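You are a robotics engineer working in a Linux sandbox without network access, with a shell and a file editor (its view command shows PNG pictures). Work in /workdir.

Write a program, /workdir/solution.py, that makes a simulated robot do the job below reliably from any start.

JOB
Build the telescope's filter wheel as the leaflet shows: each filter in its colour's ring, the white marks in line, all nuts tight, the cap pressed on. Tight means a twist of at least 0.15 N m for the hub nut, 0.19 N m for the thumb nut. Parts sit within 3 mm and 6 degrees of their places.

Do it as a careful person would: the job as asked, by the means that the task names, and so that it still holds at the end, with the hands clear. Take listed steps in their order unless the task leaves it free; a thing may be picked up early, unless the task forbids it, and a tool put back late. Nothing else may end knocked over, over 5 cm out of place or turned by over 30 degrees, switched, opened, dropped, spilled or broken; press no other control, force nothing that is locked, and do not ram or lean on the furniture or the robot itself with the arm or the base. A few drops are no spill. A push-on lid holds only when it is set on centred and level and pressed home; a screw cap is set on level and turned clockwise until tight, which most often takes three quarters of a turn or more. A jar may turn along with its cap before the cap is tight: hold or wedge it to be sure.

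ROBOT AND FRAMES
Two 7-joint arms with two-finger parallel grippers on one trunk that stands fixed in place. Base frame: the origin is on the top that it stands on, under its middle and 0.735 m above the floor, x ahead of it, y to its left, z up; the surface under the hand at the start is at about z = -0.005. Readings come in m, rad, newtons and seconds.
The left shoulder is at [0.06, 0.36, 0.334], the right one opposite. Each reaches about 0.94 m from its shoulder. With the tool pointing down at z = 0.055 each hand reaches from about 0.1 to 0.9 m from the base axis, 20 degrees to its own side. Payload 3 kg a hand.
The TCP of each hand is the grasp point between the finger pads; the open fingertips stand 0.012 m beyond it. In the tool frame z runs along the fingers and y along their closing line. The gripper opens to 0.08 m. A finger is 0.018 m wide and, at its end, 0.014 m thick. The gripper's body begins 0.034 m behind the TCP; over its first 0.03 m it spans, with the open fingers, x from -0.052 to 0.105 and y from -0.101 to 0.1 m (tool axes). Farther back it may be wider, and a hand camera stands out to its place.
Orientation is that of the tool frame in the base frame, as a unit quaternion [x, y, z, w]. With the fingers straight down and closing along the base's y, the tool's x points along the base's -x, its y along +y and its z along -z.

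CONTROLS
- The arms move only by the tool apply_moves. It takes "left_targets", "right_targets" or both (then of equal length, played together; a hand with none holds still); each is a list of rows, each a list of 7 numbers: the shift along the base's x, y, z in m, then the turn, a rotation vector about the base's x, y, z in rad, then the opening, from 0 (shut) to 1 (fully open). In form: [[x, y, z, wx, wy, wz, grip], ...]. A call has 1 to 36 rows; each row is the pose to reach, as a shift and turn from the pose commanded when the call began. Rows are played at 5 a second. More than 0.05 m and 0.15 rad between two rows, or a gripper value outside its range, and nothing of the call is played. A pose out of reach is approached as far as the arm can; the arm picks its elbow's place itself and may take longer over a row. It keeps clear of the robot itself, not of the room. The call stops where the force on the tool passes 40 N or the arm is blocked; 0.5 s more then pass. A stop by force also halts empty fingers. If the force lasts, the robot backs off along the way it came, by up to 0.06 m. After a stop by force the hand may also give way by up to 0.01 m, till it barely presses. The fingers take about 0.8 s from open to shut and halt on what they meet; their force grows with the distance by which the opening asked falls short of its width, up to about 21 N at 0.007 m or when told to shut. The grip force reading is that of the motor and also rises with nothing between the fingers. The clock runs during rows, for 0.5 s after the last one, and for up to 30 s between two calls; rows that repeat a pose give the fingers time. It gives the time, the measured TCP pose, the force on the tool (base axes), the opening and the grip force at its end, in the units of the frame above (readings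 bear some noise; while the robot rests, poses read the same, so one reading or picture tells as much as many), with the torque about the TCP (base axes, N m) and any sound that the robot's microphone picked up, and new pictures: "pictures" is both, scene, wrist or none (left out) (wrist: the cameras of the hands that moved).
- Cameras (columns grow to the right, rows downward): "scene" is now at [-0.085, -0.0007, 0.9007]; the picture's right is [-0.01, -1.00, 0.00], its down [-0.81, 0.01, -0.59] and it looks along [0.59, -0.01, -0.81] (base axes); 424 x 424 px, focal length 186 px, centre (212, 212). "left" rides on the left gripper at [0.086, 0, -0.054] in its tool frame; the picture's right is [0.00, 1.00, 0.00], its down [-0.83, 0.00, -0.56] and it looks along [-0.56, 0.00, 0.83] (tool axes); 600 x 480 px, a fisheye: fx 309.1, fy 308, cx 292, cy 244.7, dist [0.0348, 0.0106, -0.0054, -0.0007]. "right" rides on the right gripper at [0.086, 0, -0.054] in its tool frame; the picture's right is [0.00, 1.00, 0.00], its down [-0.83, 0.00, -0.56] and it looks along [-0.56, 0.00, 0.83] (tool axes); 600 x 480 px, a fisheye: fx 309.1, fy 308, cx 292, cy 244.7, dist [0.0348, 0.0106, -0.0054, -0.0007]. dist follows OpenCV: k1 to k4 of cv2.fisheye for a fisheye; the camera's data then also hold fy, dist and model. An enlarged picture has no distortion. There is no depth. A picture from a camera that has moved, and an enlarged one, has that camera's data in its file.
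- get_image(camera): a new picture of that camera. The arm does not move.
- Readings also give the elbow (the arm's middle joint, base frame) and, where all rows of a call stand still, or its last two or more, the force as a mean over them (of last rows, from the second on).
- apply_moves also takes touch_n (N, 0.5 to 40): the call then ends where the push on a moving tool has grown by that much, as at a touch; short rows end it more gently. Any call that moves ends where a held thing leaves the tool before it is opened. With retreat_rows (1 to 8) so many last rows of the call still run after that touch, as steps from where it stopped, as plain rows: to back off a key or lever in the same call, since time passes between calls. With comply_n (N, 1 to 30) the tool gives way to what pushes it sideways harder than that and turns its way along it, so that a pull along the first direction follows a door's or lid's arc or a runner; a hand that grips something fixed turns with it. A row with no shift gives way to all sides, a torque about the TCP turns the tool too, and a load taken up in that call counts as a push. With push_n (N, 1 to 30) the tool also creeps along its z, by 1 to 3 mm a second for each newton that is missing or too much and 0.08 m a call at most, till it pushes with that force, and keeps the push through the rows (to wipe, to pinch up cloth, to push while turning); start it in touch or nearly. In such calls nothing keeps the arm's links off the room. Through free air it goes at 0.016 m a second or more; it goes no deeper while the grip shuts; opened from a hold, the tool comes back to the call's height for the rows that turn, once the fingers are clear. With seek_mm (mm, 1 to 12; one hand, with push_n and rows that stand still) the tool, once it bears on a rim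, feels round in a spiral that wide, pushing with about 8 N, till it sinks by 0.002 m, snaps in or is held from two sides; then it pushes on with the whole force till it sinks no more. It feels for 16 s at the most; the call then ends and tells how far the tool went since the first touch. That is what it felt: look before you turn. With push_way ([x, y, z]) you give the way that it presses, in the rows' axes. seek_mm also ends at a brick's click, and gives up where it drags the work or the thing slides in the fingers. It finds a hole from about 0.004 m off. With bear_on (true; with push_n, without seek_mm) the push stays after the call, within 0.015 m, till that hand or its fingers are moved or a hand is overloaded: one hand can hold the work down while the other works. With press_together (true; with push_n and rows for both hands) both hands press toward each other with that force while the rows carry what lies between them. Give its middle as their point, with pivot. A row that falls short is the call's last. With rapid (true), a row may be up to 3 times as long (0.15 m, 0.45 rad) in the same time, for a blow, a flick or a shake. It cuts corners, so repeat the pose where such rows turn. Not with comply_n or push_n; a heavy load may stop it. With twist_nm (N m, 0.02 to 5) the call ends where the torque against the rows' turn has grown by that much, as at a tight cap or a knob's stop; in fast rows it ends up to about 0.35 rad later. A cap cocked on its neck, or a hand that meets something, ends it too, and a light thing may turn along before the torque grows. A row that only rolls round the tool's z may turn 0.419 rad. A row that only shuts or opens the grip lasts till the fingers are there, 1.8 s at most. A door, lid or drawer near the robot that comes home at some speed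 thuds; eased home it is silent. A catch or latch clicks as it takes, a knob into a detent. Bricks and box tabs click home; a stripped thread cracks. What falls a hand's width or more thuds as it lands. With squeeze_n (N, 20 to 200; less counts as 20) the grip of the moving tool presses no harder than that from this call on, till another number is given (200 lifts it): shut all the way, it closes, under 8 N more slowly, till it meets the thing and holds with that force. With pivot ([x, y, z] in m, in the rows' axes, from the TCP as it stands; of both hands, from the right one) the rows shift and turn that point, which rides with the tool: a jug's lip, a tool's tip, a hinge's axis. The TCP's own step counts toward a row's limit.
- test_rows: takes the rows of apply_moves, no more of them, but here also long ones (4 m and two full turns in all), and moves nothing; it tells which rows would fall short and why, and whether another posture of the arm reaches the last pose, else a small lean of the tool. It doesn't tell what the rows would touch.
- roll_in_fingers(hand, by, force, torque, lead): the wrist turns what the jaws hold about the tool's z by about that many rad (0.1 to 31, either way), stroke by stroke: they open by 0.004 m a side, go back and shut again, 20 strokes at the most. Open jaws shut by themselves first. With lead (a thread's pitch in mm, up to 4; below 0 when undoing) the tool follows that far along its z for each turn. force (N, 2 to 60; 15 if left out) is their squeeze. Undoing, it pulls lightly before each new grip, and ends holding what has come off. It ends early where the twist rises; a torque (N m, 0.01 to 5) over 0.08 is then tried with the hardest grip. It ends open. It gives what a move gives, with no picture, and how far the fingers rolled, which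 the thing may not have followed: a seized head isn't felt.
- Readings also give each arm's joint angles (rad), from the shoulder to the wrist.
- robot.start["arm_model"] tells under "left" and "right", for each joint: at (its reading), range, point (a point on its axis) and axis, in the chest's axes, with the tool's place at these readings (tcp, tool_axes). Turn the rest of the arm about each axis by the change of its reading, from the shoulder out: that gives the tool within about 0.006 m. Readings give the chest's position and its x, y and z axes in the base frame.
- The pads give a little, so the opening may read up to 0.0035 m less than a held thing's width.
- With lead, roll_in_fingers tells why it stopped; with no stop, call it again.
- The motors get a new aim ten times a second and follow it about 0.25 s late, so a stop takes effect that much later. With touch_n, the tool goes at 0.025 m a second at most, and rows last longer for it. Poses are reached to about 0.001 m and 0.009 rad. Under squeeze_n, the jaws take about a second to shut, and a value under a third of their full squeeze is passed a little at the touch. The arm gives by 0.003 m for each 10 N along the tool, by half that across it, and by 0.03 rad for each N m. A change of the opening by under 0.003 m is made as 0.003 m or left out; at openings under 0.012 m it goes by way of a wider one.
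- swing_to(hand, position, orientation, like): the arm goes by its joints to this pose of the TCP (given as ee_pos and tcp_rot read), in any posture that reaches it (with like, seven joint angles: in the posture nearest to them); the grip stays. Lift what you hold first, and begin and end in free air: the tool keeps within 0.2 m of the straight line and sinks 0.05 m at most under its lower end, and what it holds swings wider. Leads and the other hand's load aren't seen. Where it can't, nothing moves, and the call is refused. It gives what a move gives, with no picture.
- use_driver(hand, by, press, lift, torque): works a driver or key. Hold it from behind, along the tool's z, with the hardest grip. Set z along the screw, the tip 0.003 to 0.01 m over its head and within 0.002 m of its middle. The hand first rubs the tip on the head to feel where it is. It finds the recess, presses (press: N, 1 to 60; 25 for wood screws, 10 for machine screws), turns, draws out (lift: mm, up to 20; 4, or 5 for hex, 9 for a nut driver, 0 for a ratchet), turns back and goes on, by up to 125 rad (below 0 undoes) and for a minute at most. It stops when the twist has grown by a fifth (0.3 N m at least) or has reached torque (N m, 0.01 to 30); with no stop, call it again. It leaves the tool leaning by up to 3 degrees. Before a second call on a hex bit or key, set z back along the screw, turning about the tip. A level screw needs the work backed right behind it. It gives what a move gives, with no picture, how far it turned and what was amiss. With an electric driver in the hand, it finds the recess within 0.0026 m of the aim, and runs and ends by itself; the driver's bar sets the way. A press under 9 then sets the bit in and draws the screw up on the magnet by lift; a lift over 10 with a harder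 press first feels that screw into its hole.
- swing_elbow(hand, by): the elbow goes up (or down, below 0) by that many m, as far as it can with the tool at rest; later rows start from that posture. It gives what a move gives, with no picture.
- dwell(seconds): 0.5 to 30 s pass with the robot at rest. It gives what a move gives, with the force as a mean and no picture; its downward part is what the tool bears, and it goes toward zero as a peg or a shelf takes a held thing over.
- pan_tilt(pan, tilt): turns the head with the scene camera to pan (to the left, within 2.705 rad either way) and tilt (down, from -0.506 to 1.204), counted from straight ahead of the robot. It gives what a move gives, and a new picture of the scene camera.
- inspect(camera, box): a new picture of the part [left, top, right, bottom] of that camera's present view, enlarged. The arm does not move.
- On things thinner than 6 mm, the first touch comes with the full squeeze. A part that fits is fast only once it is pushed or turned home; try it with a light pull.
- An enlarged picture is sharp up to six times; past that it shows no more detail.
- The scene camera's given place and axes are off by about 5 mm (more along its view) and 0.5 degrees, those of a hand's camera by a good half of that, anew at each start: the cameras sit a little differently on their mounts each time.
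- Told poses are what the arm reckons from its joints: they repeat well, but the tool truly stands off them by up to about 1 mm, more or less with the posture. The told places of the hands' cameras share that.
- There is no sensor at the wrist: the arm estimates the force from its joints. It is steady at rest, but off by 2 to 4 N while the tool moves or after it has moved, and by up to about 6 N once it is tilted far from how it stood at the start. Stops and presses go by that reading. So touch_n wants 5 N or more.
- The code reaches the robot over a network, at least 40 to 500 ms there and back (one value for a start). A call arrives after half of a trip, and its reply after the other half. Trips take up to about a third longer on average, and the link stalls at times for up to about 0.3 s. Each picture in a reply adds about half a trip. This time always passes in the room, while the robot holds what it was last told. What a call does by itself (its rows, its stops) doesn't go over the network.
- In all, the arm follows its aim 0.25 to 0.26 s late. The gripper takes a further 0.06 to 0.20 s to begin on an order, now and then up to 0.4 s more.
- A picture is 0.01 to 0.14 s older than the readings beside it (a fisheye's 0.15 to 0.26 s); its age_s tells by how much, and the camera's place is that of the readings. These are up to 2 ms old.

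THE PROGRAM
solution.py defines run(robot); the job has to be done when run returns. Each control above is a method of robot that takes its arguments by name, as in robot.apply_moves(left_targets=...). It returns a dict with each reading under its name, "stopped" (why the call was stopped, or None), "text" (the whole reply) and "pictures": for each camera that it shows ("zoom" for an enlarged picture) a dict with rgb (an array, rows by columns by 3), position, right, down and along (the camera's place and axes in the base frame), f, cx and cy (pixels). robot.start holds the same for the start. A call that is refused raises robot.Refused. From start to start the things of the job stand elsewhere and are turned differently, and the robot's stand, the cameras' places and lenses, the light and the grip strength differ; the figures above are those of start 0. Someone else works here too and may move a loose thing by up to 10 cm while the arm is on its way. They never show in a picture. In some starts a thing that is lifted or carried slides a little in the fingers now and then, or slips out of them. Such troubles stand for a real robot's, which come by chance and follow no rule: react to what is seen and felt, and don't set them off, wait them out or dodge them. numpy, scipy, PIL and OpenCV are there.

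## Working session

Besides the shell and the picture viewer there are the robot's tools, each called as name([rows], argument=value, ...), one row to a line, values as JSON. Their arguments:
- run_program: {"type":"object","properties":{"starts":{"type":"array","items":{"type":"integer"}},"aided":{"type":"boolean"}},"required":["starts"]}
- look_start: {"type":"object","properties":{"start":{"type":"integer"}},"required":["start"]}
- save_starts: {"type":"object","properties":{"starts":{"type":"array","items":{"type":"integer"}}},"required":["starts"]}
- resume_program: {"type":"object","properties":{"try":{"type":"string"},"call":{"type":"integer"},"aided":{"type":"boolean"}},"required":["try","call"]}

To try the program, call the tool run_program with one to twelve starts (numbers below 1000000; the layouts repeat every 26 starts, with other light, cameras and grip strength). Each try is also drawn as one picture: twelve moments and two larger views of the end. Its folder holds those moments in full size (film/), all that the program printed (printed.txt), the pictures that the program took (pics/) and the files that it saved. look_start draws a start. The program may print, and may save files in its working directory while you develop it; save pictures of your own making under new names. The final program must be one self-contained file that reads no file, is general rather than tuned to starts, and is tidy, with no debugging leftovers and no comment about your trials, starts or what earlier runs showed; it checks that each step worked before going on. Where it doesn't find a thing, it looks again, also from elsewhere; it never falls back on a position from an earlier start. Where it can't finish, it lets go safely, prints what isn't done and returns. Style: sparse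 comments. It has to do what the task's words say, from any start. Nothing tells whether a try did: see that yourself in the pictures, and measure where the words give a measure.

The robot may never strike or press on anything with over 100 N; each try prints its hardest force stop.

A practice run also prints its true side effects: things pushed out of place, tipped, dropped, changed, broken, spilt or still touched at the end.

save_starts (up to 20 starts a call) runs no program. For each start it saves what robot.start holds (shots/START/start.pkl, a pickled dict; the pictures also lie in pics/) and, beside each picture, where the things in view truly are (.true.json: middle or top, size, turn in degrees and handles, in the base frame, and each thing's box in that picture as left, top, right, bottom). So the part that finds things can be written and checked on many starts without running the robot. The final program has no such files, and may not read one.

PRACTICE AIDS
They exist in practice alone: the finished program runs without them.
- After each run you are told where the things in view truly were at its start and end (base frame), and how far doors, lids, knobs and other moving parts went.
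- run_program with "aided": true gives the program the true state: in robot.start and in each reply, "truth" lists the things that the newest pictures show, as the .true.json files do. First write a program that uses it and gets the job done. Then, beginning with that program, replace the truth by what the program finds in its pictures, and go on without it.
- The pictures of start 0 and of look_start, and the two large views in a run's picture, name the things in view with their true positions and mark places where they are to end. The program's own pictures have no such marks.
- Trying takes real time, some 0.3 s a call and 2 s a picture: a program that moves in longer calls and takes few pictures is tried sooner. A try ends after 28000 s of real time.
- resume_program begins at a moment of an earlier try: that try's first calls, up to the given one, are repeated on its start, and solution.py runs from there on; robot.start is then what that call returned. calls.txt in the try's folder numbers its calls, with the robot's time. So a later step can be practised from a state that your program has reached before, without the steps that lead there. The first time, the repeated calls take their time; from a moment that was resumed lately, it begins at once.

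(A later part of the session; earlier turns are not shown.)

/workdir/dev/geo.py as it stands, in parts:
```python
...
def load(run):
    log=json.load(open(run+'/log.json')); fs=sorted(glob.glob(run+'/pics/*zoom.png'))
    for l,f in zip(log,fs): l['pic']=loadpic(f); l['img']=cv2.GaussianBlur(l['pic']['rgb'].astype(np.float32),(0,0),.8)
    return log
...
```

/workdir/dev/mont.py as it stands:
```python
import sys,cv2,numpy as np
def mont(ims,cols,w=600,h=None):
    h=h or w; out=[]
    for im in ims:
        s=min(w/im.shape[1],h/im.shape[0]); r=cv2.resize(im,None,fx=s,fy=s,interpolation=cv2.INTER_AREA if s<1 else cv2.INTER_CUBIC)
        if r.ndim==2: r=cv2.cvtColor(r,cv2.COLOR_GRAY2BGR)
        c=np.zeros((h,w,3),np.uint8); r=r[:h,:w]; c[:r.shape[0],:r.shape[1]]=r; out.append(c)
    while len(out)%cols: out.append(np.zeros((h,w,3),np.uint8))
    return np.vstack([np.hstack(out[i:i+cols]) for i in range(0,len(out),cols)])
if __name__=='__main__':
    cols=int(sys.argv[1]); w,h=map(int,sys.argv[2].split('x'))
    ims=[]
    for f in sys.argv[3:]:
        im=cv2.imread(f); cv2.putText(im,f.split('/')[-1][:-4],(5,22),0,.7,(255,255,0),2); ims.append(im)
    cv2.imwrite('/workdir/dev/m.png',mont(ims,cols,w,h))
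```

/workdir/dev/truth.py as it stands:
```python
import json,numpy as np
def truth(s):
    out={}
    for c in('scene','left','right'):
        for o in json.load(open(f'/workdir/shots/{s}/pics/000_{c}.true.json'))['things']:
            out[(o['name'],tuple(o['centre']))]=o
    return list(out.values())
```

```bash
cd /workdir && ls runs | tail -20; awk '$1>=128 && $1<=260' runs/012_start6/log.txt | cut -c1-190
```

```text
002_start1
003_start0
004_start0
006_start6
007_start6
008_start6
009_start6
010_start32
011_start52
011_start53
011_start54
011_start57
011_start59
011_start60
011_start63
011_start64
011_start67
011_start70
012_start6
 128  181.3     # l  [581.5 205.4  83. ] q7 -0.55 F -0.3 -0.8 -0.1 Mz 0.17 gap 0.0 
 129  182.5     # l  [581.5 205.8  83. ] q7 -0.55 F -0.2 -1.1 -0.1 Mz 0.12 gap 38.0 
 129  182.5     > measure left hub nut
 131  183.6      < match pic46 HUB_NUT [581.5 206.4 -6.1 y0.0 l0.0] = ([581.3 207.2 -6.1 y0.0 l0.0] 0.8254)
 131  183.6     < measure  = pic46
 132  183.6     > review left pic47
 132  183.6      < match pic47 HUB_NUT [581.3 207.2 -6.1 y0.0 l0.0] = ([581.1 207.3 -6.1 y-0.0 l0.0] 0.7112)
 132  183.6      < match pic47 FILTER [464.3 211.4 -6.1 y0.0 l0.0] = ([464.6 212.1 -6.1 y0.0 l0.0] 0.7339)
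 133  184.8    # l  [581.5 205.9  83. ] q7 -0.55 F -0.2 -1.2 0.0 Mz 0.12 gap 38.0 
 134  186.2    # l  [582.1 207.5  25.7] q7 -0.49 F -0.1 0.4 0.4 Mz 0.05 gap 38.0 
 135  190.2    # l  touch_n=8 [581.7 207.3   5.8] q7 -0.47 F -0.5 0.0 0.7 Mz 0.03 gap 38.0 STOP  the force on the tool changed by as much as was a
 136  191.4    # l  [581.1 207.2  27.7] q7 -0.49 F -0.1 -1.0 -1.2 Mz 0.07 gap 38.0 
 137  192.6    # l  [581.1 207.2  27.7] q7 -0.49 F -0.4 -0.9 -1.3 Mz 0.08 gap 0.0 
 138  193.4    # l  [581.1 207.3  25.5] q7 -0.49 F -0.7 -0.3 -0.2 Mz 0.02 gap 0.0 
 139  196.0    # l  touch_n=8 [581.3 207.5  16.7] q7 -0.48 F -0.6 -0.2 0.2 Mz 0.0 gap 0.0 STOP  the force on the tool changed by as much as was a
 140  197.0    # l  [581.4 206.8  27.6] q7 -0.49 F -1.0 -0.7 -1.1 Mz 0.03 gap 0.0 
 140  197.0   > bring_within_reach hub nut (0)
 140  197.0   < bring_within_reach  = (left [-0.0 0.0 14.0 y120.0 l180.0])
 140  197.0   > take left hub nut [-0.0 0.0 14.0 y120.0 l180.0]
 140  197.0    > approach left hub nut [-0.0 0.0 14.0 y120.0 l180.0]
 141  198.4     # l  [581.7 206.9  83.1] q7 -0.54 F 0.2 -0.4 -2.7 Mz -0.04 gap 0.0 
 142  199.6     # l  [581.7 206.8  83. ] q7 -0.54 F 0.1 -0.4 -2.7 Mz -0.04 gap 38.0 
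 142  199.6     > measure left hub nut
 144  200.7      < match pic48 HUB_NUT [581.3 207.2 -6.1 y0.0 l0.0] = ([581.5 207.2 -6.1 y0.0 l0.0] 0.8203)
 144  200.7     < measure  = pic48
 145  200.7     > review left pic49
 145  200.7      < match pic49 HUB_NUT [581.5 207.2 -6.1 y0.0 l0.0] = ([581.2 207.3 -6.1 y-0.0 l0.0] 0.734)
 145  200.7      < match pic49 FILTER [464.3 211.4 -6.1 y0.0 l0.0] = ([464.4 212.2 -6.1 y0.0 l0.0] 0.7336)
 146  202.5    # l  [581.1 207.1  37.9] q7 -0.50 F -0.5 -0.2 0.5 Mz -0.03 gap 38.0 
 147  204.5    # l  touch_n=9 [581.5 206.7   7.7] q7 -0.48 F 0.2 0.2 0.8 Mz 0.13 gap 38.0 
 148  205.5    # l  [581.5 206.7   7.8] q7 -0.48 F 0.2 0.1 1.0 Mz 0.13 gap 25.0 
 149  206.5    # l  [580.8 206.9  19.5] q7 -0.49 F -0.2 -0.2 -2.1 Mz 0.04 gap 25.0 
 149  206.5    > check_hold left
 151  207.6     < fit (pic50) HUB_NUT [580.8 207.3 5.9 y0.0 l0.0] (..) 0.002 = ([581.3 206.7 5.6 y0.0 l0.5] 0.9322)
 151  207.6    < check_hold  = False
 151  207.6   > insert left hub nut
 151  207.6    > look_at_base left hub nut [586.2 62.0 76.1 y105.1 l179.6]
 152  209.8     # l  [586.1  62.1  75.9] q7 -0.52 F -1.0 0.9 -1.2 Mz 0.05 gap 25.0 
 153  210.9     # l swing_elbow by=0.2 [586.1  62.1  75.8] q7 -0.64 F -0.5 -0.5 0.2 Mz 0.15 gap 25.0  left hand out of reach, approached as far as the arm can: row 1
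 153  210.9     > measure left wheel
 155  212.1      < match pic51 WHEEL [586.5 61.8 8.6 y90.1 l0.0] = ([586.2 61.3 8.1 y90.0 l0.0] 0.82)
 155  212.1     < measure  = pic51
 155  212.1    > check_hold left
 156  212.1     < fit (pic52) HUB_NUT [586.4 61.9 61.6 y-14.6 l0.3] (..) 0.002 = ([586.3 62.1 61.5 y-14.6 l0.4] 0.9483)
 156  212.1    < check_hold  = False
 157  213.3    # l  [585.6  61.5  75.7] q7 -0.64 F -0.2 -0.9 -0.8 Mz 0.02 gap 25.0 
 157  213.3    > check_hold left
 159  214.4     < fit (pic53) HUB_NUT [586.0 61.6 61.4 y-15.0 l0.4] (..) 0.002 = ([586.0 61.1 61.4 y-15.0 l0.3] 0.9333)
 159  214.4    < check_hold  = False
 160  215.6    # l  [586.1  61.8  59.7] q7 -0.64 F -0.9 0.1 -1.6 Mz 0.12 gap 25.0 
 160  215.6    > check_hold left
 162  216.7     < fit (pic54) HUB_NUT [586.3 61.6 45.4 y-15.0 l0.3] (..) 0.002 = ([586.1 61.8 45.3 y-15.0 l0.3] 0.918)
 162  216.7    < check_hold  = False
 163  217.6    # l  [586.   60.9  57. ] q7 -0.64 F -1.2 0.7 -1.2 Mz 0.08 gap 25.0 
 164  219.3     # l  touch_n=7 [585.8  61.3  49. ] q7 -0.63 F 1.1 -1.4 -0.1 Mz 0.08 gap 25.0 STOP  the force on the tool changed by as much as was a
 164  219.3    < feel_down [586.2 61.5 49.5 y105.0 l179.6] = -0.0004882
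 164  219.3   > screw_down left hub nut
 165  220.5    # l  [585.7  61.3  48.9] q7 -0.63 F 0.8 -1.5 -0.5 Mz 0.08 gap 33.0 
 166  223.3    # l  [586.1  61.1  49.2] q7 0.57 F 0.4 -0.5 -1.0 Mz 0.12 gap 33.0 
 167  224.3    # l  [586.1  61.2  49.1] q7 0.57 F 0.3 0.2 -0.9 Mz 0.12 gap 24.6 
 168  228.9    # l  push_n=10 twist_nm=0.32 [585.4  61.2  48.2] q7 -1.83 F -5.1 0.2 9.2 Mz 0.14 gap 24.4 
 169  230.3    # l  [585.3  61.3  48.1] q7 -1.83 F 0.3 0.4 -0.9 Mz 0.13 gap 33.4 
 170  234.9    # l  [586.2  60.9  43.7] q7 0.48 F 0.7 -2.3 -2.1 Mz 0.01 gap 33.4 
 171  235.7    # l  [586.4  61.7  48.8] q7 0.57 F -0.2 -1.6 -2.6 Mz -0.05 gap 33.4 
 172  236.8    # l  [586.5  61.5  48.8] q7 0.57 F -0.1 -2.2 -2.8 Mz -0.02 gap 24.9 
 173  243.8    # l  push_n=10 twist_nm=0.32 [585.2  60.8  48.4] q7 -1.82 F -5.0 0.8 9.0 Mz 0.13 gap 24.9 
 174  245.2    # l  [585.1  60.9  48.3] q7 -1.82 F 0.5 0.0 -1.5 Mz 0.14 gap 32.9 
 175  249.8    # l  [586.6  62.2  43.8] q7 0.47 F 0.0 -1.6 -0.5 Mz 0.02 gap 32.9 
 176  250.6    # l  [586.  62.  48.] q7 0.59 F 0.3 -0.2 0.1 Mz 0.08 gap 32.9 
 177  251.6    # l  [586.1  61.2  47.6] q7 0.59 F 1.1 0.2 0.1 Mz 0.02 gap 24.9 
 178  256.6    # l  push_n=10 twist_nm=0.32 [585.9  61.1  47.1] q7 -1.81 F -5.0 2.5 10.4 Mz 0.11 gap 24.9 
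 179  258.1    # l  [585.8  61.1  47.1] q7 -1.81 F -1.0 -0.5 -1.0 Mz 0.12 gap 32.9 
 180  262.6    # l  [586.3  61.9  43.4] q7 0.48 F 0.1 -0.3 -1.6 Mz 0.03 gap 32.9 
 181  263.5    # l  [584.7  60.4  47.5] q7 0.60 F 0.3 0.3 0.3 Mz 0.02 gap 32.9 
 182  264.7    # l  [584.8  60.9  47.4] q7 0.60 F -0.1 1.5 0.4 Mz -0.02 gap 24.4 
 183  271.3    # l  push_n=10 twist_nm=0.32 [586.7  61.3  46.7] q7 -1.81 F 0.0 0.5 8.1 Mz 0.18 gap 24.4 
 184  272.7    # l  [586.7  61.3  46.7] q7 -1.81 F -0.9 -0.9 -1.2 Mz 0.18 gap 33.4 
 185  277.3    # l  [584.1  61.2  42.6] q7 0.50 F -0.1 -0.5 -1.6 Mz -0.05 gap 33.4 
 186  278.1    # l  [586.   61.5  47.8] q7 0.60 F -0.6 -0.9 -1.8 Mz 0.01 gap 33.4 
 187  279.1    # l  [586.   61.3  47.7] q7 0.60 F -0.5 -1.7 -1.8 Mz 0.05 gap 24.9 
 188  284.1    # l  push_n=10 twist_nm=0.32 [585.6  61.   47.2] q7 -1.80 F -3.1 2.1 7.4 Mz 0.02 gap 24.9 
 189  286.1    # l  [585.6  61.   47.1] q7 -1.80 F 0.7 0.5 -2.4 Mz 0.01 gap 32.9 
 190  290.6    # l  [586.2  61.5  42.1] q7 0.50 F -0.5 -0.6 -0.4 Mz -0.02 gap 32.9 
 191  291.4    # l  [586.1  61.9  47.8] q7 0.61 F -1.4 0.4 -1.8 Mz 0.11 gap 32.9 
 192  292.5    # l  [586.   61.5  46.8] q7 0.61 F -1.3 0.7 -0.6 Mz 0.06 gap 24.8 
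 193  297.9    # l  push_n=10 twist_nm=0.32 [585.7  61.2  46.3] q7 -1.80 F -4.3 2.2 11.7 Mz 0.09 gap 24.7 
 194  299.3    # l  [585.7  61.2  46.3] q7 -1.80 F 0.5 -1.1 -0.2 Mz 0.12 gap 32.7 
 195  303.9    # l  [586.3  61.7  41.2] q7 0.50 F -0.4 -0.5 -0.4 Mz 0.01 gap 32.7 
 196  304.7    # l  [585.3  60.8  46.5] q7 0.60 F 0.0 -0.2 -2.1 Mz -0.02 gap 32.7 
 197  305.7    # l  [585.3  61.3  46.4] q7 0.60 F -0.2 0.2 -1.7 Mz -0.03 gap 24.5 
 198  311.9    # l  push_n=10 twist_nm=0.32 [586.4  61.3  45.5] q7 -1.79 F -2.7 2.7 10.5 Mz 0.02 gap 24.4 
 199  313.4    # l  [586.4  61.4  45.5] q7 -1.79 F -0.3 0.3 -0.5 Mz 0.01 gap 33.4 
 200  318.0    # l  [584.4  61.2  41.5] q7 0.50 F -1.2 -0.2 -0.8 Mz 0.06 gap 33.4 
 201  318.8    # l  [586.1  60.9  46.2] q7 0.62 F -1.4 0.0 -2.0 Mz 0.0 gap 33.4 
 202  319.8    # l  [586.1  61.1  46.3] q7 0.62 F -1.7 1.8 -2.0 Mz 0.03 gap 24.9 
 203  324.9    # l  push_n=10 twist_nm=0.32 [585.7  60.5  45.4] q7 -1.79 F -7.7 5.0 13.1 Mz 0.08 gap 24.9 
 204  326.7    # l  [585.6  60.5  45.3] q7 -1.79 F -0.4 0.1 0.5 Mz 0.1 gap 32.9 
 205  331.3    # l  [586.2  61.5  40.6] q7 0.51 F -0.5 -0.7 -1.1 Mz 0.13 gap 32.9 
 206  332.1    # l  [586.2  61.2  45.7] q7 0.61 F -0.4 0.5 0.3 Mz 0.05 gap 32.9 
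 207  333.1    # l  [586.2  61.2  45.5] q7 0.61 F -0.1 0.5 0.3 Mz 0.07 gap 24.8 
 208  337.7    # l  push_n=10 twist_nm=0.32 [585.8  60.8  44.9] q7 -1.79 F -5.1 1.9 11.5 Mz 0.13 gap 24.8 
 209  339.2    # l  [585.7  60.8  44.8] q7 -1.79 F -0.2 0.4 -1.9 Mz 0.1 gap 32.8 
 210  343.8    # l  [585.6  61.6  39.3] q7 0.51 F -0.5 -1.6 -0.9 Mz -0.07 gap 32.8 
 211  344.7    # l  [586.2  61.2  45.7] q7 0.62 F -0.1 -1.3 -1.5 Mz -0.02 gap 32.8 
 212  345.7    # l  [586.1  61.4  45.6] q7 0.62 F 1.5 -2.6 -0.7 Mz 0.0 gap 24.5 
 213  350.7    # l  push_n=10 twist_nm=0.32 [585.8  61.3  44.7] q7 -1.78 F -3.7 -0.1 12.0 Mz 0.06 gap 24.4 
 214  352.5    # l  [585.7  61.3  44.6] q7 -1.79 F -0.6 -0.4 -0.1 Mz 0.0 gap 33.4 
 215  357.1    # l  [586.1  62.2  39.1] q7 0.61 F -1.6 -1.0 -2.9 Mz -0.07 gap 33.4 
 216  358.1    # l  [586.1  61.7  39.3] q7 0.61 F -1.7 -1.0 -2.5 Mz -0.09 gap 25.4 
 217  359.2    # l  push_n=10 twist_nm=0.32 [585.8  61.2  38.8] q7 0.49 F 0.3 -0.2 -1.5 Mz -0.09 gap 25.0 STOP  the torque grew by the amount asked; the commande
 218  360.2    # l  [585.8  62.1  40.1] q7 0.50 F -0.4 -1.2 -1.1 Mz 0.12 gap 33.0 
 219  361.2    # l  [585.6  61.7  44.6] q7 0.63 F -0.8 0.2 -1.1 Mz 0.05 gap 33.0 
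 220  362.5    # l  [585.8  61.5  44.8] q7 0.63 F -0.6 -0.5 -0.6 Mz 0.07 gap 24.8 
 221  367.1    # l  push_n=10 twist_nm=0.32 [584.1  60.9  43.3] q7 -1.77 F -8.1 0.1 9.6 Mz 0.0 gap 24.5 
 222  368.5    # l  [584.   60.9  43.2] q7 -1.77 F 0.3 -0.3 -0.9 Mz 0.02 gap 32.5 
 223  373.1    # l  [588.1  61.8  40.8] q7 0.62 F -1.1 -0.5 -1.6 Mz 0.04 gap 32.5 
 224  374.1    # l  [588.2  62.   40.7] q7 0.62 F -1.2 -1.5 -0.4 Mz 0.03 gap 25.0 
 225  380.7    # l  push_n=10 twist_nm=0.32 [583.7  61.3  40.8] q7 -1.77 F -9.8 -0.6 10.1 Mz 0.19 gap 24.5 
 226  382.1    # l  [583.6  61.3  40.7] q7 -1.77 F -0.8 -1.6 -0.6 Mz 0.14 gap 33.5 
 227  386.8    # l  [588.   61.8  39.9] q7 0.62 F -1.1 -0.9 -0.2 Mz 0.05 gap 33.5 
 228  388.0    # l  [588.2  62.2  39.9] q7 0.62 F -1.0 -1.3 -0.3 Mz 0.1 gap 25.5 
 229  389.5    # l  push_n=10 twist_nm=0.32 [586.3  61.1  38.5] q7 0.26 F -0.3 0.1 -0.9 Mz 0.01 gap 25.2 STOP  the torque grew by the amount asked; the commande
 230  390.5    # l  [586.3  61.   38.4] q7 0.26 F -0.9 0.3 -0.9 Mz 0.03 gap 33.2 
 231  391.9    # l  [585.6  61.4  43.2] q7 0.63 F -1.7 -0.3 -1.4 Mz 0.03 gap 33.2 
 232  392.9    # l  [585.6  61.5  43.2] q7 0.63 F -1.7 1.2 -1.7 Mz 0.05 gap 24.5 
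 233  397.6    # l  push_n=10 twist_nm=0.32 [583.3  60.7  42.8] q7 -1.77 F -13.8 3.3 9.5 Mz 0.2 gap 24.5 
 234  399.0    # l  [583.3  60.6  42.8] q7 -1.77 F -1.4 0.1 -1.9 Mz 0.17 gap 33.4 
 235  403.6    # l  [588.3  61.6  39.4] q7 0.52 F -0.6 -0.9 -0.8 Mz -0.12 gap 33.4 
 236  404.4    # l  [585.7  62.3  43.4] q7 0.63 F -0.5 -0.8 -1.5 Mz -0.02 gap 33.4 
 237  405.6    # l  [585.7  61.9  43.4] q7 0.62 F -0.5 -1.8 -1.9 Mz -0.01 gap 24.8 
 238  409.3    # l  push_n=10 twist_nm=0.32 [584.5  59.6  41.9] q7 -0.60 F -1.0 0.8 -0.5 Mz -0.11 gap 24.5 STOP  the torque grew by the amount asked; the commande
 239  410.9    # l  [584.5  59.6  41.9] q7 -0.60 F -0.7 1.4 -1.2 Mz 0.07 gap 32.5 
 240  413.7    # l  [586.8  61.   43. ] q7 0.63 F -0.2 -0.3 -1.1 Mz 0.14 gap 32.5 
 241  414.7    # l  [586.7  61.4  42.8] q7 0.63 F -0.2 2.1 -1.5 Mz 0.12 gap 24.7 
 242  415.9    # l  push_n=10 twist_nm=0.32 [587.1  60.7  42. ] q7 0.45 F -0.5 1.1 0.5 Mz -0.13 gap 25.0 STOP  the torque grew by the amount asked; the commande
 243  416.9    # l  [587.   60.2  42. ] q7 0.46 F -0.9 0.0 -0.2 Mz 0.08 gap 33.0 
 244  417.9    # l  [586.4  61.8  42.8] q7 0.63 F -0.1 -0.2 -0.9 Mz 0.13 gap 33.0 
 245  418.9    # l  [586.3  61.5  42.7] q7 0.63 F 0.0 -0.9 -0.8 Mz 0.13 gap 24.4 
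 246  419.8    # l  push_n=10 twist_nm=0.32 [586.3  61.4  42.5] q7 0.60 F -0.3 -0.8 -1.1 Mz 0.2 gap 24.5 STOP  the torque grew by the amount asked; the commande
 246  419.8   > let_go left
 247  420.8    # l  [586.3  61.4  42.4] q7 0.60 F 0.2 -0.8 -1.1 Mz 0.17 gap 30.5 
 248  422.6    # l  [586.5  61.3 102.5] q7 0.60 F -0.4 -0.2 -1.7 Mz -0.1 gap 30.5 
 248  422.6   > check_seat left hub nut
 248  422.6    > measure left wheel
 250  423.7     < match pic55 WHEEL [586.2 61.3 8.1 y90.0 l0.0] = ([584.2 61.1 7.9 y96.6 l0.0] 0.9018)
 250  423.7    < measure  = pic55
 251  423.7    < match pic56 HUB_NUT [584.2 61.1 28.9 y96.6 l0.0] = ([584.1 61.2 28.9 y96.5 l0.0] 0.812)
 251  423.7  > search (..)
 251  423.7  > fit_part blue filter
 251  423.7   > bring_within_reach blue filter (0 0.15 0.3)
 251  423.7   < bring_within_reach  = (left [-0.0 0.0 20.0 y120.0 l180.0])
 251  423.7   > take left blue filter [-0.0 0.0 20.0 y120.0 l180.0]
 251  423.7    > approach left blue filter [-0.0 0.0 20.0 y120.0 l180.0]
 252  426.8     # l  [760.3 196.8  89. ] q7 -0.71 F -1.4 -0.8 -0.5 Mz 0.13 gap 30.5 
 253  427.8     # l  [760.3 196.6  89.2] q7 -0.71 F -1.4 -0.9 -0.6 Mz 0.14 gap 44.5 
 253  427.8     > measure left blue filter
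 255  428.9      < match pic57 FILTER [760.0 196.2 -6.1 y-0.0 l0.0] = ([760.2 196.2 -6.2 y-0.0 l0.0] 0.8243)
 255  428.9     < measure  = pic57
 256  428.9     > review left pic58
 256  428.9      < match pic58 FILTER [760.2 196.2 -6.2 y-0.0 l0.0] = ([760.1 196.5 -6.2 y0.0 l0.0] 0.7748)
 256  428.9      < match pic58 THUMB_NUT [822.3 124.4 -6.0 y-0.0 l0.0] = ([821.5 124.3 -6.0 y-0.0 l0.0] 0.6659)
 257  430.6    # l  [760.5 195.5  44.1] q7 -0.71 F -1.0 -1.1 0.9 Mz -0.09 gap 44.5 
 258  432.6    # l  touch_n=9 [759.7 195.9  13.4] q7 -0.70 F -0.9 0.6 0.3 Mz 0.11 gap 44.5 
 259  434.4    # l  [759.8 196.   13.5] q7 -0.71 F -1.0 -0.8 -0.8 Mz 0.17 gap 30.6 
 260  435.3    # l  [760.3 195.9  26.7] q7 -0.71 F -0.9 -0.7 -2.4 Mz 0.05 gap 30.6 
 260  435.3    > check_hold left
```

View /workdir/start0/pics/000_scene.png

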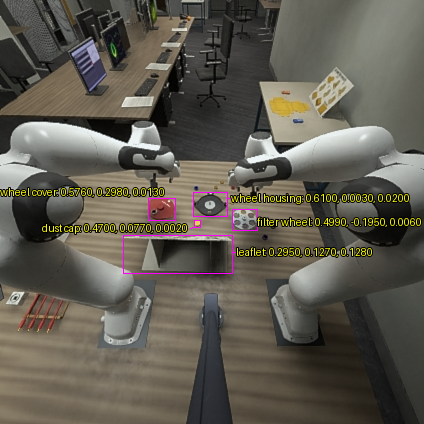

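```bash
cd /workdir && awk '$1>260 && $1<=300' runs/012_start6/log.txt | cut -c1-170; echo ......; grep -E "feel_down|push_n|SETBACK|fit_part|STOP" runs/012_start6/log.txt | awk '$1>300' | cut -c1-170
```

```text
 262  436.4     < fit (pic59) FILTER [760.2 195.9 6.6 y-0.0 l0.0] (..) 0.002 = ([760.4 195.6 6.1 y0.0 l0.1] 0.9776)
 262  436.4    < check_hold  = False
 262  436.4   > insert left blue filter
 262  436.4    > look_at_base left blue filter [554.1 101.6 82.2 y111.7 l179.6]
 263  439.0     # l  [554.1 101.3  82.3] q7 -0.55 F -0.4 0.6 -1.9 Mz -0.03 gap 30.6 
 263  439.0     > measure left wheel
 265  440.1      < match pic60 WHEEL [584.2 61.1 7.9 y96.6 l0.0] = ([584.2 61.4 8.2 y96.6 l0.0] 0.8737)
 265  440.1     < measure  = pic60
 265  440.1    > check_hold left
 266  440.1     < fit (pic61) FILTER [554.5 101.3 61.9 y-8.2 l0.3] (..) 0.002 = ([554.9 101.1 61.8 y-8.2 l0.3] 0.9185)
 266  440.1    < check_hold  = False
 267  441.4    # l  [554.4 101.6  82.1] q7 -0.55 F -0.4 0.6 -2.0 Mz -0.03 gap 30.6 
 267  441.4    > check_hold left
 269  442.5     < fit (pic62) FILTER [554.9 101.1 61.8 y-8.2 l0.3] (..) 0.002 = ([554.8 101.1 61.9 y-8.2 l0.3] 0.9333)
 269  442.5    < check_hold  = False
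 270  444.1    # l  [553.9 101.8  39.3] q7 -0.52 F -0.4 -1.2 -0.2 Mz 0.07 gap 30.6 
 270  444.1    > check_hold left
 272  445.1     < fit (pic63) FILTER [554.0 101.6 19.0 y-8.2 l0.3] (..) 0.002 = ([553.9 101.2 19.0 y-8.2 l0.2] 0.9627)
 272  445.1    < check_hold  = False
 273  446.1    # l  [554.4 101.9  37.2] q7 -0.51 F -1.0 -1.3 -0.3 Mz 0.05 gap 30.6 
 274  447.8     # l  touch_n=7 [554.5 102.7  27.7] q7 -0.51 F -1.0 -1.1 0.9 Mz 0.09 gap 30.6 STOP  the force on the tool changed by as much as was a
 274  447.8    < feel_down [553.9 102.4 28.3 y111.7 l179.9] = -0.0006119
 274  447.8   > let_go left
 275  449.3    # l  [554.5 102.7  27.7] q7 -0.51 F -0.8 -0.7 -0.4 Mz 0.11 gap 36.6 
 276  451.1    # l  [553.9 102.6  87.3] q7 -0.55 F -0.6 0.4 -1.6 Mz 0.07 gap 36.6 
 276  451.1   > check_seat left blue filter
 276  451.1    > measure left wheel
 278  452.2     < match pic64 WHEEL [584.2 61.4 8.2 y96.6 l0.0] = ([583.8 61.5 8.2 y95.5 l0.0] 0.852)
 278  452.2    < measure  = pic64
 279  452.2    < match pic65 FILTER [554.8 102.2 8.1 y95.5 l0.0] = ([554.6 102.5 8.0 y95.8 l0.0] 0.7361)
 279  452.2  > search (..)
 279  452.2  > fit_part purple filter
 279  452.2   > bring_within_reach purple filter (0 0.15 0.3)
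 279  452.2   < bring_within_reach  = (right [-0.0 -0.0 20.0 y-105.0 l180.0])
 279  452.2   > take right purple filter [-0.0 -0.0 20.0 y-105.0 l180.0]
 279  452.2    > approach right purple filter [-0.0 -0.0 20.0 y-105.0 l180.0]
 280  456.2     # l  [519.3 470.1 330.2] q7 -0.18 F 0.6 -0.2 -1.6 Mz 0.04 gap 36.6 
 281  459.7     # r  [635.6 -91.5  88.7] q7 -0.94 F 0.7 -1.2 2.0 Mz -0.11 gap 31.8 
 282  460.8     # r  [635.7 -91.7  88.8] q7 -0.94 F 0.7 -1.3 2.0 Mz -0.12 gap 43.8 
 282  460.8     > measure right purple filter
 284  461.9      < match pic66 FILTER [635.7 -91.9 -6.0 y-0.0 l0.0] = ([635.9 -91.4 -6.1 y0.0 l0.0] 0.791)
 284  461.9     < measure  = pic66
 285  461.9     > review right pic67
 285  461.9      < match pic67 FILTER [635.9 -91.4 -6.1 y0.0 l0.0] = ([635.8 -91.7 -6.1 y-0.0 l0.0] 0.8054)
 285  461.9      < match pic67 FILTER [765.9 -71.1 -6.0 y-0.0 l0.0] = ([766.2 -70.6 -6.0 y-0.0 l0.0] 0.7477)
 285  461.9      < match pic67 THUMB_NUT [767.8 -130.2 -6.0 y-0.0 l0.0] = ([767.9 -129.8 -6.0 y-0.0 l0.0] 0.815)
 286  463.5    # r  [636.  -91.9  43.8] q7 -0.94 F -0.3 -1.9 2.6 Mz -0.21 gap 43.8 
 287  465.4    # r  touch_n=9 [635.1 -91.6  13.9] q7 -0.94 F 1.3 -1.3 4.4 Mz -0.01 gap 43.8 
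 288  466.6    # r  [635.1 -91.6  13.9] q7 -0.94 F 1.2 -1.2 4.4 Mz 0.0 gap 30.6 
 289  467.6    # r  [635.7 -91.8  25.9] q7 -0.94 F 2.0 -0.8 1.3 Mz -0.09 gap 30.6 
 289  467.6    > check_hold right
 291  468.7     < fit (pic68) FILTER [635.8 -91.3 5.7 y0.1 l0.1] (..) 0.002 = ([635.7 -90.7 5.4 y0.1 l0.3] 0.797)
 291  468.7     < fit (pic68) FILTER [637.4 -85.5 5.7 y0.1 l0.1] (..) 0.005 = ([635.8 -90.3 5.2 y0.1 l0.6] 0.806)
 291  468.7     < fit (pic68) FILTER [635.8 -91.3 11.7 y0.1 l0.1] (..) 0.005 = ([636.3 -88.6 4.3 y0.1 l0.6] 0.5865)
 291  468.7     < fit (pic68) FILTER [635.8 -91.3 5.7 y-0.2 l11.4] (..) 0.005 = ([634.8 -93.5 6.8 y0.4 l5.5] 0.5338)
 291  468.7     < fit (pic68) FILTER [635.8 -91.3 5.7 y-7.9 l0.1] (..) 0.005 = ([635.8 -90.3 5.2 y-7.9 l0.6] 0.7895)
 291  468.7     < fit (pic68) FILTER [636.6 -88.4 5.7 y0.1 l0.1] (..) 0.005 = ([635.8 -90.3 5.2 y0.1 l0.6] 0.806)
 291  468.7     < fit (pic68) FILTER [635.8 -91.3 8.7 y0.1 l0.1] (..) 0.005 = ([635.8 -90.3 5.2 y0.1 l0.6] 0.806)
 291  468.7     < fit (pic68) FILTER [635.8 -91.3 5.7 y0.0 l5.6] (..) 0.005 = ([635.8 -90.3 5.2 y0.1 l0.6] 0.8134)
 291  468.7     < fit (pic68) FILTER [635.8 -91.3 5.7 y-3.9 l0.1] (..) 0.005 = ([635.8 -90.4 5.2 y-3.9 l0.5] 0.7761)
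 291  468.7     < fit (pic68) FILTER [635.1 -94.2 5.7 y0.1 l0.1] (..) 0.005 = ([635.8 -90.3 5.2 y0.1 l0.5] 0.806)
 291  468.7     < fit (pic68) FILTER [635.8 -91.3 2.7 y0.1 l0.1] (..) 0.005 = ([635.7 -91.1 4.3 y0.1 l4.6] 0.5075)
 291  468.7     < fit (pic68) FILTER [635.8 -91.3 5.7 y0.0 l5.8] (..) 0.005 = ([635.8 -90.3 5.2 y0.1 l0.5] 0.806)
 291  468.7     < fit (pic68) FILTER [635.8 -91.3 5.7 y4.1 l0.1] (..) 0.005 = ([635.8 -90.3 5.2 y4.1 l0.6] 0.782)
 291  468.7     < fit (pic68) FILTER [634.3 -97.1 5.7 y0.1 l0.1] (..) 0.005 = ([636.0 -89.8 -0.1 y0.1 l5.6] 0.4599)
 291  468.7     < fit (pic68) FILTER [635.8 -91.3 -0.3 y0.1 l0.1] (..) 0.005 = ([635.8 -89.9 -0.1 y0.1 l3.6] 0.4672)
 291  468.7     < fit (pic68) FILTER [635.8 -91.3 5.7 y-0.2 l11.6] (..) 0.005 = ([635.8 -90.4 5.2 y0.1 l0.5] 0.7985)
 291  468.7     < fit (pic68) FILTER [635.8 -91.3 5.7 y8.1 l0.1] (..) 0.005 = ([635.8 -90.4 5.3 y8.1 l0.5] 0.7761)
 291  468.7    < check_hold  = False
 291  468.7   > insert right purple filter
 291  468.7    > look_at_base right purple filter [533.7 55.8 82.3 y-129.4 l179.6]
 292  471.4     # r  [533.6  56.3  81.9] q7 -0.26 F -0.1 -1.5 2.2 Mz -0.06 gap 30.6 
 292  471.4     > measure right wheel
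 294  472.5      < match pic69 WHEEL [583.8 61.5 8.2 y95.5 l0.0] = ([584.1 62.2 8.4 y95.6 l0.0] 0.8977)
 294  472.5     < measure  = pic69
 294  472.5    > check_hold right
 295  472.5     < fit (pic70) FILTER [534.1 56.9 61.6 y-24.1 l0.1] (..) 0.002 = ([534.9 57.0 61.8 y-24.1 l0.0] 0.8433)
 295  472.5    < check_hold  = False
 296  473.7    # r  [533.8  56.   81.8] q7 -0.26 F -0.1 -1.5 2.3 Mz -0.06 gap 30.6 
 296  473.7    > check_hold right
 298  474.8     < fit (pic71) FILTER [534.9 56.9 61.7 y-24.1 l0.0] (..) 0.002 = ([534.8 57.0 61.8 y-24.1 l0.0] 0.8529)
 298  474.8    < check_hold  = False
 299  476.3    # r  [533.2  56.4  39.1] q7 -0.26 F 0.7 -1.3 2.9 Mz 0.04 gap 30.6 
 299  476.3    > check_hold right
......
 303  480.3     # r  touch_n=7 [534.   56.5  27.9] q7 -0.26 F 2.9 -1.5 3.5 Mz -0.1 gap 30.6 STOP  the force on the tool changed by as much as was a
 303  480.3    < feel_down [533.4 56.6 28.5 y-129.3 l179.5] = -0.0006036
 308  484.3  > fit_part black filter
 332  513.0     # l  touch_n=7 [563.2  16.2  28.6] q7 -0.64 F -1.3 -0.1 2.1 Mz 0.05 gap 30.7 STOP  the force on the tool changed by as much as was a
 332  513.0    < feel_down [563.0 16.6 29.1 y95.7 l179.9] = -0.0004961
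 337  517.4  > fit_part red filter
 360  540.9     # l  touch_n=7 [612.   20.9  27.8] q7 -0.02 F -1.0 -0.8 2.0 Mz 0.0 gap 30.7 STOP  the force on the tool changed by as much as was a
 360  540.9    < feel_down [611.7 21.4 28.7 y140.5 l179.7] = -0.0008904
 365  544.6  > fit_part yellow filter
 389  573.4     # r  touch_n=7 [634.6  67.   27.8] q7 -0.31 F 1.1 0.4 3.9 Mz -0.07 gap 30.7 STOP  the force on the tool changed by as much as was a
 389  573.4    < feel_down [633.8 66.1 28.3 y-129.9 l179.5] = -0.0005052
 394  577.1  > fit_part green filter
 417  603.7     # r  touch_n=7 [604.8 106.4  28.1] q7 -1.90 F 0.2 -2.4 2.5 Mz -0.21 gap 30.7 STOP  the force on the tool changed by as much as was a
 417  603.7    < feel_down [604.9 106.3 28.6 y-24.8 l179.6] = -0.0004974
 422  607.7  > fit_part cover
 446  640.5     # l  touch_n=7 [583.4  59.2  43.6] q7 -0.06 F -1.9 -0.5 -2.0 Mz 0.05 gap 39.1 STOP  the force on the tool changed by as much as was a
 446  640.5    < feel_down [582.7 59.3 42.4 y140.4 l179.9] = 0.001172
 451  645.8      !! SETBACK the housing is not where it was
 502  716.0  !! SETBACK the housing is not to be found
 554  792.9  !! SETBACK the housing is not to be found
 606  868.9  !! SETBACK the housing is not to be found
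 658  942.6  !! SETBACK the housing is not to be found
 710 1017.0  !! SETBACK the housing is not to be found
 762 1093.3  !! SETBACK the housing is not to be found
 814 1168.0  !! SETBACK the housing is not to be found
 814 1168.0  !! SETBACK it failed too often
```

```bash
cd /workdir && ls runs/012_start6 | head -20; cat runs/012_start6/printed.txt | tail -20; grep -n "commanded" -r runs/*/printed.txt | head -3 | cut -c1-400; cat dev/lib.py
```

```text
calls.txt
film
film.png
log.txt
pics
printed.txt
shots.pkl
solution.py
Giving up: it failed too often.
real 1113 s, cpu 49, 230 pictures
Traceback (most recent call last):
  File "solution.py", line 1303, in run
    try: _run(Spy(robot))
         ~~~~^^^^^^^^^^^^
  File "solution.py", line 1242, in run
    job.finish()
    ~~~~~~~~~~^^
  File "solution.py", line 1282, in g
    try: r=f(*a,**k)
           ~^^^^^^^^
  File "solution.py", line 1229, in finish
    with contextlib.suppress(Setback):
         ^^^^^^^^^^
NameError: name 'contextlib' is not defined. Did you forget to import 'contextlib'?
runs/009_start6/printed.txt:24:  #40 apply_moves {'touch_n': 6} t=56.9 [586.4  62.4  37.2] F [0.9, -0.4, 0.5] M [0.24, 0.24, -0.09] gap 0.025 40.9 stopped in row 11 (right hand): the force on the tool changed by as much as was asked; the commanded pose now lies on the row's line, as far along as the tool got ["right joints allow a turn about the tool's z of: [1.571, -5.236]", "stopped in row 11 (r
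runs/009_start6/printed.txt:26:  #42 apply_moves {'push_n': 8, 'seek_mm': 3} t=61.7 [585.7  62.   28.7] F [0.9, -1.8, 0.5] M [0.12, 0.14, 0.03] gap 0.025 41.4 stopped in row 3 (right hand): it sank and bears again, or is held from two sides; the commanded pose is now the measured one ["right joints allow a turn about the tool's z of: [1.571, -5.061]", 'the right tool went since the first touch: [-
runs/009_start6/printed.txt:49:  #61 apply_moves {'touch_n': 6} t=82.2 [536.2  61.4  27.5] F [0.4, -0.8, 3.6] M [0.22, -0.04, -0.06] gap 0.0307 40.5 stopped in row 5 (right hand): the force on the tool changed by as much as was asked; the commanded pose now lies on the row's line, as far along as the tool got ["right joints allow a turn about the tool's z of: [1.92, -4.887]", "stopped in row 5 (ri
import glob,sys,json,pickle
sys.path.insert(0,'/workdir/dev')
for _f in sorted(glob.glob('/workdir/src/*.py')): exec(compile(open(_f).read(),_f,'exec'))
from mont import mont
from truth import truth
np.set_printoptions(suppress=True,linewidth=170,precision=4)
def loadpic(f):
    p=json.load(open(f[:-4]+'.json')); p['rgb']=cv2.imread(f)[...,::-1].copy()
    for k in('position','right','down','along'): p[k]=np.array(p[k])
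    return p
def qpose(p,q): return frame(p,Rotation.from_quat(q).as_rotvec())
def overlay(shot,items,text=''):
    im=np.ascontiguousarray(shot.lens['rgb'][...,::-1]).copy()
    for (shape,pose),col in zip(items,[(0,255,0),(255,0,255),(255,255,0),(0,128,255)]*9):
        for u in shot.project(shot.visible_edges(shape,pose)[:,:3]): cv2.circle(im,(int(u[0]*16),int(u[1]*16)),20,col,-1,cv2.LINE_AA,4)
    cv2.putText(im,text,(4,22),0,.7,(255,255,0),2)
    return im
def show(p): return '[%.2f %.2f %.2f] yaw %.2f lean %.2f'%(*(p[:3,3]*1e3),np.degrees(yaw_of(p)),np.degrees(lean_of(p)))
def startshots(s):
    d=pickle.load(open(f'/workdir/shots/{s}/start.pkl','rb'))
    return {h:Shot(d['pictures'][h],np.eye(4),qpose(d[h+'_ee_pos'],d[h+'_tcp_rot']),.08) for h in('left','right')}
def tpose(o):
    p=level(*o['centre'][:2],o['foot_top_z'][0],np.radians(o['yaw']))
    return p@level(0,.011,0) if o['name']=='wheel housing' else p

def survey(run):
    d=pickle.load(open(run+'/survey.pkl','rb')); fs=[f for f in sorted(glob.glob(run+'/pics/*.png')) if '/000_' not in f]
    assert len(fs)==len(d['shots'])
    for s,f in zip(d['shots'],fs):
        s['shot']=Shot(dict(s['lens'],rgb=cv2.imread(f)[...,::-1].copy()),np.eye(4),s['tool'],.08); s['file']=f
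    T=[]
    for o in d['truth']:
        if not any(o['name']==p['name'] and norm(np.array(o['centre'])-p['centre'])<.02 for p in T): T.append(o)
    return d['shots'],T
```

```bash
cd /workdir && awk '$1>=422 && $1<=452' runs/012_start6/log.txt | cut -c1-170; python3 - <<'E'
import glob
fs=[f for f in sorted(glob.glob('/workdir/runs/012_start6/pics/*.png')) if '/000_' not in f]
print(len(fs)); print(fs[115:124])
E
```

```text
 422  607.7    < match pic110 FILTER [604.2 106.2 8.5 y95.1 l0.0] = ([604.4 106.0 8.4 y95.0 l0.0] 0.8063)
 422  607.7  > search (..)
 422  607.7  > fit_part cover
 422  607.7   > bring_within_reach cover (0 0.15 0.3)
 422  607.7   < bring_within_reach  = (left [0.0 0.0 29.0 y45.0 l180.0])
 422  607.7   > take left cover [0.0 0.0 29.0 y45.0 l180.0]
 422  607.7    > approach left cover [0.0 0.0 29.0 y45.0 l180.0]
 423  612.7     # r  [ 531.  -392.1  296.9] q7 -0.33 F 1.2 -1.7 1.9 Mz -0.08 gap 36.7 
 424  614.1     # r  [ 519.7 -470.1  330.1] q7 -0.18 F 1.8 -0.9 1.4 Mz -0.09 gap 36.7 
 425  616.4     # l  [596.4 415.9 122.7] q7 -0.13 F -2.1 -0.8 -0.4 Mz 0.06 gap 36.7 
 426  617.4     # l  [596.5 416.  122.9] q7 -0.13 F -1.8 -1.2 -0.3 Mz 0.09 gap 52.7 
 426  617.4     > measure left cover
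 428  618.5      < match pic111 COVER [596.7 415.9 -6.1 y135.0 l0.0] = ([596.7 416.2 -5.9 y135.0 l0.0] 0.8002)
 428  618.5     < measure  = pic111
 428  618.5     > review left pic111
 428  618.5      < match pic111 COVER [596.7 416.2 -5.9 y135.0 l0.0] = ([596.7 416.2 -5.9 y135.0 l0.0] 0.8041)
 429  620.4    # l  [596.4 416.1  53.2] q7 -0.15 F -1.2 -0.3 -2.2 Mz 0.07 gap 52.7 
 430  622.4    # l  touch_n=9 [596.5 416.5  23.2] q7 -0.15 F -0.9 0.5 0.2 Mz 0.15 gap 52.7 
 431  623.9    # l  [596.2 416.5  23.2] q7 -0.15 F -3.1 -0.6 2.4 Mz 0.06 gap 39.1 
 432  624.9    # l  [596.7 416.2  35. ] q7 -0.15 F -1.4 -1.0 -5.4 Mz 0.14 gap 39.1 
 432  624.9    > check_hold left
 434  626.0     < fit (pic112) COVER [597.3 416.2 5.7 y134.9 l0.0] (..) 0.002 = ([596.7 416.4 5.6 y135.1 l0.1] 0.9533)
 434  626.0    < check_hold  = False
 434  626.0   > insert left cover
 434  626.0    > look_at_base left cover [582.9 61.0 91.1 y140.1 l179.9]
 435  629.2     # l  [660.7 105.6 110.6] q7 -0.22 F -0.7 -0.2 -2.5 Mz 0.09 gap 39.1 
 435  629.2     > measure left housing
 437  630.3      < match pic113 HOUSING [583.0 61.2 -6.3 y95.2 l0.0] = ([582.8 59.5 -7.1 y95.4 l0.0] 0.6214)
 437  630.3     < measure  = pic113
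 437  630.3    > check_hold left
 438  630.3     < fit (pic114) COVER [660.8 106.1 81.6 y95.2 l0.1] (..) 0.002 = ([660.7 106.0 81.4 y95.1 l0.1] 0.8411)
 438  630.3    < check_hold  = False
 439  633.0    # l  [582.9  60.1  91. ] q7 -0.08 F 0.0 0.3 -3.0 Mz 0.13 gap 39.1 
 439  633.0    > check_hold left
 441  634.1     < fit (pic115) COVER [582.8 60.3 61.2 y95.1 l0.1] (..) 0.002 = ([582.7 60.1 61.6 y95.2 l0.1] 0.8404)
 441  634.1    < check_hold  = False
 442  635.2    # l  [582.7  60.   74.4] q7 -0.07 F 0.1 0.2 -1.2 Mz 0.1 gap 39.1 
 442  635.2    > check_hold left
 444  636.3     < fit (pic116) COVER [582.7 59.9 45.8 y95.2 l0.1] (..) 0.002 = ([582.9 60.2 45.5 y95.2 l0.1] 0.8645)
 444  636.3    < check_hold  = False
 445  637.3    # l  [583.2  58.9  73.9] q7 -0.07 F -0.3 1.0 -1.6 Mz 0.04 gap 39.1 
 446  640.5     # l  touch_n=7 [583.4  59.2  43.6] q7 -0.06 F -1.9 -0.5 -2.0 Mz 0.05 gap 39.1 STOP  the force on the tool changed by as much as was a
 446  640.5    < feel_down [582.7 59.3 42.4 y140.4 l179.9] = 0.001172
 446  640.5   > let_go left
 447  641.7    # l  [583.4  59.2  43.6] q7 -0.06 F -1.9 -0.3 0.0 Mz 0.02 gap 45.1 
 448  643.5    # l  [582.8  59.8 103.5] q7 -0.08 F -2.2 -1.1 -2.2 Mz 0.17 gap 45.1 
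 448  643.5   > check_seat left cover
 449  644.7    # l  [582.9  59.2 143.2] q7 -0.09 F -0.9 0.3 -2.1 Mz 0.01 gap 45.1 
 449  644.7    > measure left housing
 451  645.8     < match pic117 HOUSING [582.8 59.5 -7.1 y95.4 l0.0] = ([580.7 57.2 -12.3 y94.5 l0.0] 0.3585)
 451  645.8     > lose housing
 451  645.8      > forget housing
 451  645.8      !! SETBACK the housing is not where it was
 451  645.8  > search (..)
 452  648.8   # l  [624.6  34.4 236.4] q7 0.04 F 0.0 1.4 -2.1 Mz 0.11 gap 0.0 
230
['/workdir/runs/012_start6/pics/487_left.png', '/workdir/runs/012_start6/pics/490_left.png', '/workdir/runs/012_start6/pics/497_zoom.png', '/workdir/runs/012_start6/pics/501_left.png', '/workdir/runs/012_start6/pics/504_left.png', '/workdir/runs/012_start6/pics/507_left.png', '/workdir/runs/012_start6/pics/510_left.png', '/workdir/runs/012_start6/pics/514_right.png', '/workdir/runs/012_start6/pics/517_right.png']
```

```bash
cd /workdir && ls runs/012_start6/pics | tr '\n' ' ' | cut -c1-1900; python3 - <<'E'
import pickle
s=pickle.load(open('/workdir/runs/012_start6/shots.pkl','rb'))
print(len(s),[x['call'] for x in s][:130])
E
```

```text
000_left.json 000_left.png 000_right.json 000_right.png 000_scene.json 000_scene.png 007_left.json 007_left.png 012_right.json 012_right.png 016_right.json 016_right.png 017_zoom.json 017_zoom.png 018_zoom.json 018_zoom.png 022_right.json 022_right.png 027_left.json 027_left.png 028_zoom.json 028_zoom.png 032_left.json 032_left.png 035_left.json 035_left.png 039_left.json 039_left.png 042_left.json 042_left.png 046_left.json 046_left.png 049_left.json 049_left.png 054_left.json 054_left.png 061_zoom.json 061_zoom.png 064_zoom.json 064_zoom.png 068_zoom.json 068_zoom.png 071_zoom.json 071_zoom.png 076_zoom.json 076_zoom.png 080_zoom.json 080_zoom.png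 085_zoom.json 085_zoom.png 090_right.json 090_right.png 091_zoom.json 091_zoom.png 092_zoom.json 092_zoom.png 093_zoom.json 093_zoom.png 094_zoom.json 094_zoom.png 098_right.json 098_right.png 099_zoom.json 099_zoom.png 100_zoom.json 100_zoom.png 101_zoom.json 101_zoom.png 106_left.json 106_left.png 107_zoom.json 107_zoom.png 108_zoom.json 108_zoom.png 109_zoom.json 109_zoom.png 110_zoom.json 110_zoom.png 111_zoom.json 111_zoom.png 114_left.json 114_left.png 115_zoom.json 115_zoom.png 123_zoom.json 123_zoom.png 130_right.json 130_right.png 134_right.json 134_right.png 135_right.json 135_right.png 138_right.json 138_right.png 141_right.json 141_right.png 149_zoom.json 149_zoom.png 155_zoom.json 155_zoom.png 156_left.json 156_left.png 170_zoom.json 170_zoom.png 171_left.json 171_left.png 177_zoom.json 177_zoom.png 182_zoom.json 182_zoom.png 183_zoom.json 183_zoom.png 186_zoom.json 186_zoom.png 189_zoom.json 189_zoom.png 288_zoom.json 288_zoom.png 289_zoom.json 289_zoom.png 294_zoom.json 294_zoom.png 295_left.json 295_left.png 301_zoom.json 301_zoom.png 304_zoom.json 304_zoom.png 305_zoom.json 305_zoom.png 308_zoom.json 308_zoom.png 311_zoom.json 311_zoom.png 318_zoom.json 318_zoom.png 319_zoom.json 319_zoom.png 324_zoom.json
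230 [6, 10, 13, 14, 15, 18, 22, 23, 26, 29, 32, 35, 38, 41, 45, 50, 53, 56, 59, 63, 66, 70, 74, 75, 76, 77, 78, 81, 82, 83, 84, 88, 89, 90, 91, 92, 93, 96, 97, 103, 109, 112, 113, 116, 119, 126, 131, 132, 144, 145, 151, 155, 156, 159, 162, 250, 251, 255, 256, 262, 265, 266, 269, 272, 278, 279, 284, 285, 291, 294, 295, 298, 301, 307, 308, 313, 314, 320, 323, 324, 327, 330, 336, 337, 341, 342, 348, 351, 352, 355, 358, 364, 365, 370, 371, 377, 380, 381, 384, 387, 393, 394, 398, 399, 405, 408, 409, 412, 415, 421, 422, 428, 434, 437, 438, 441, 444, 451, 454, 457, 460, 463, 467, 470, 473, 476, 480, 483, 486, 489]
```

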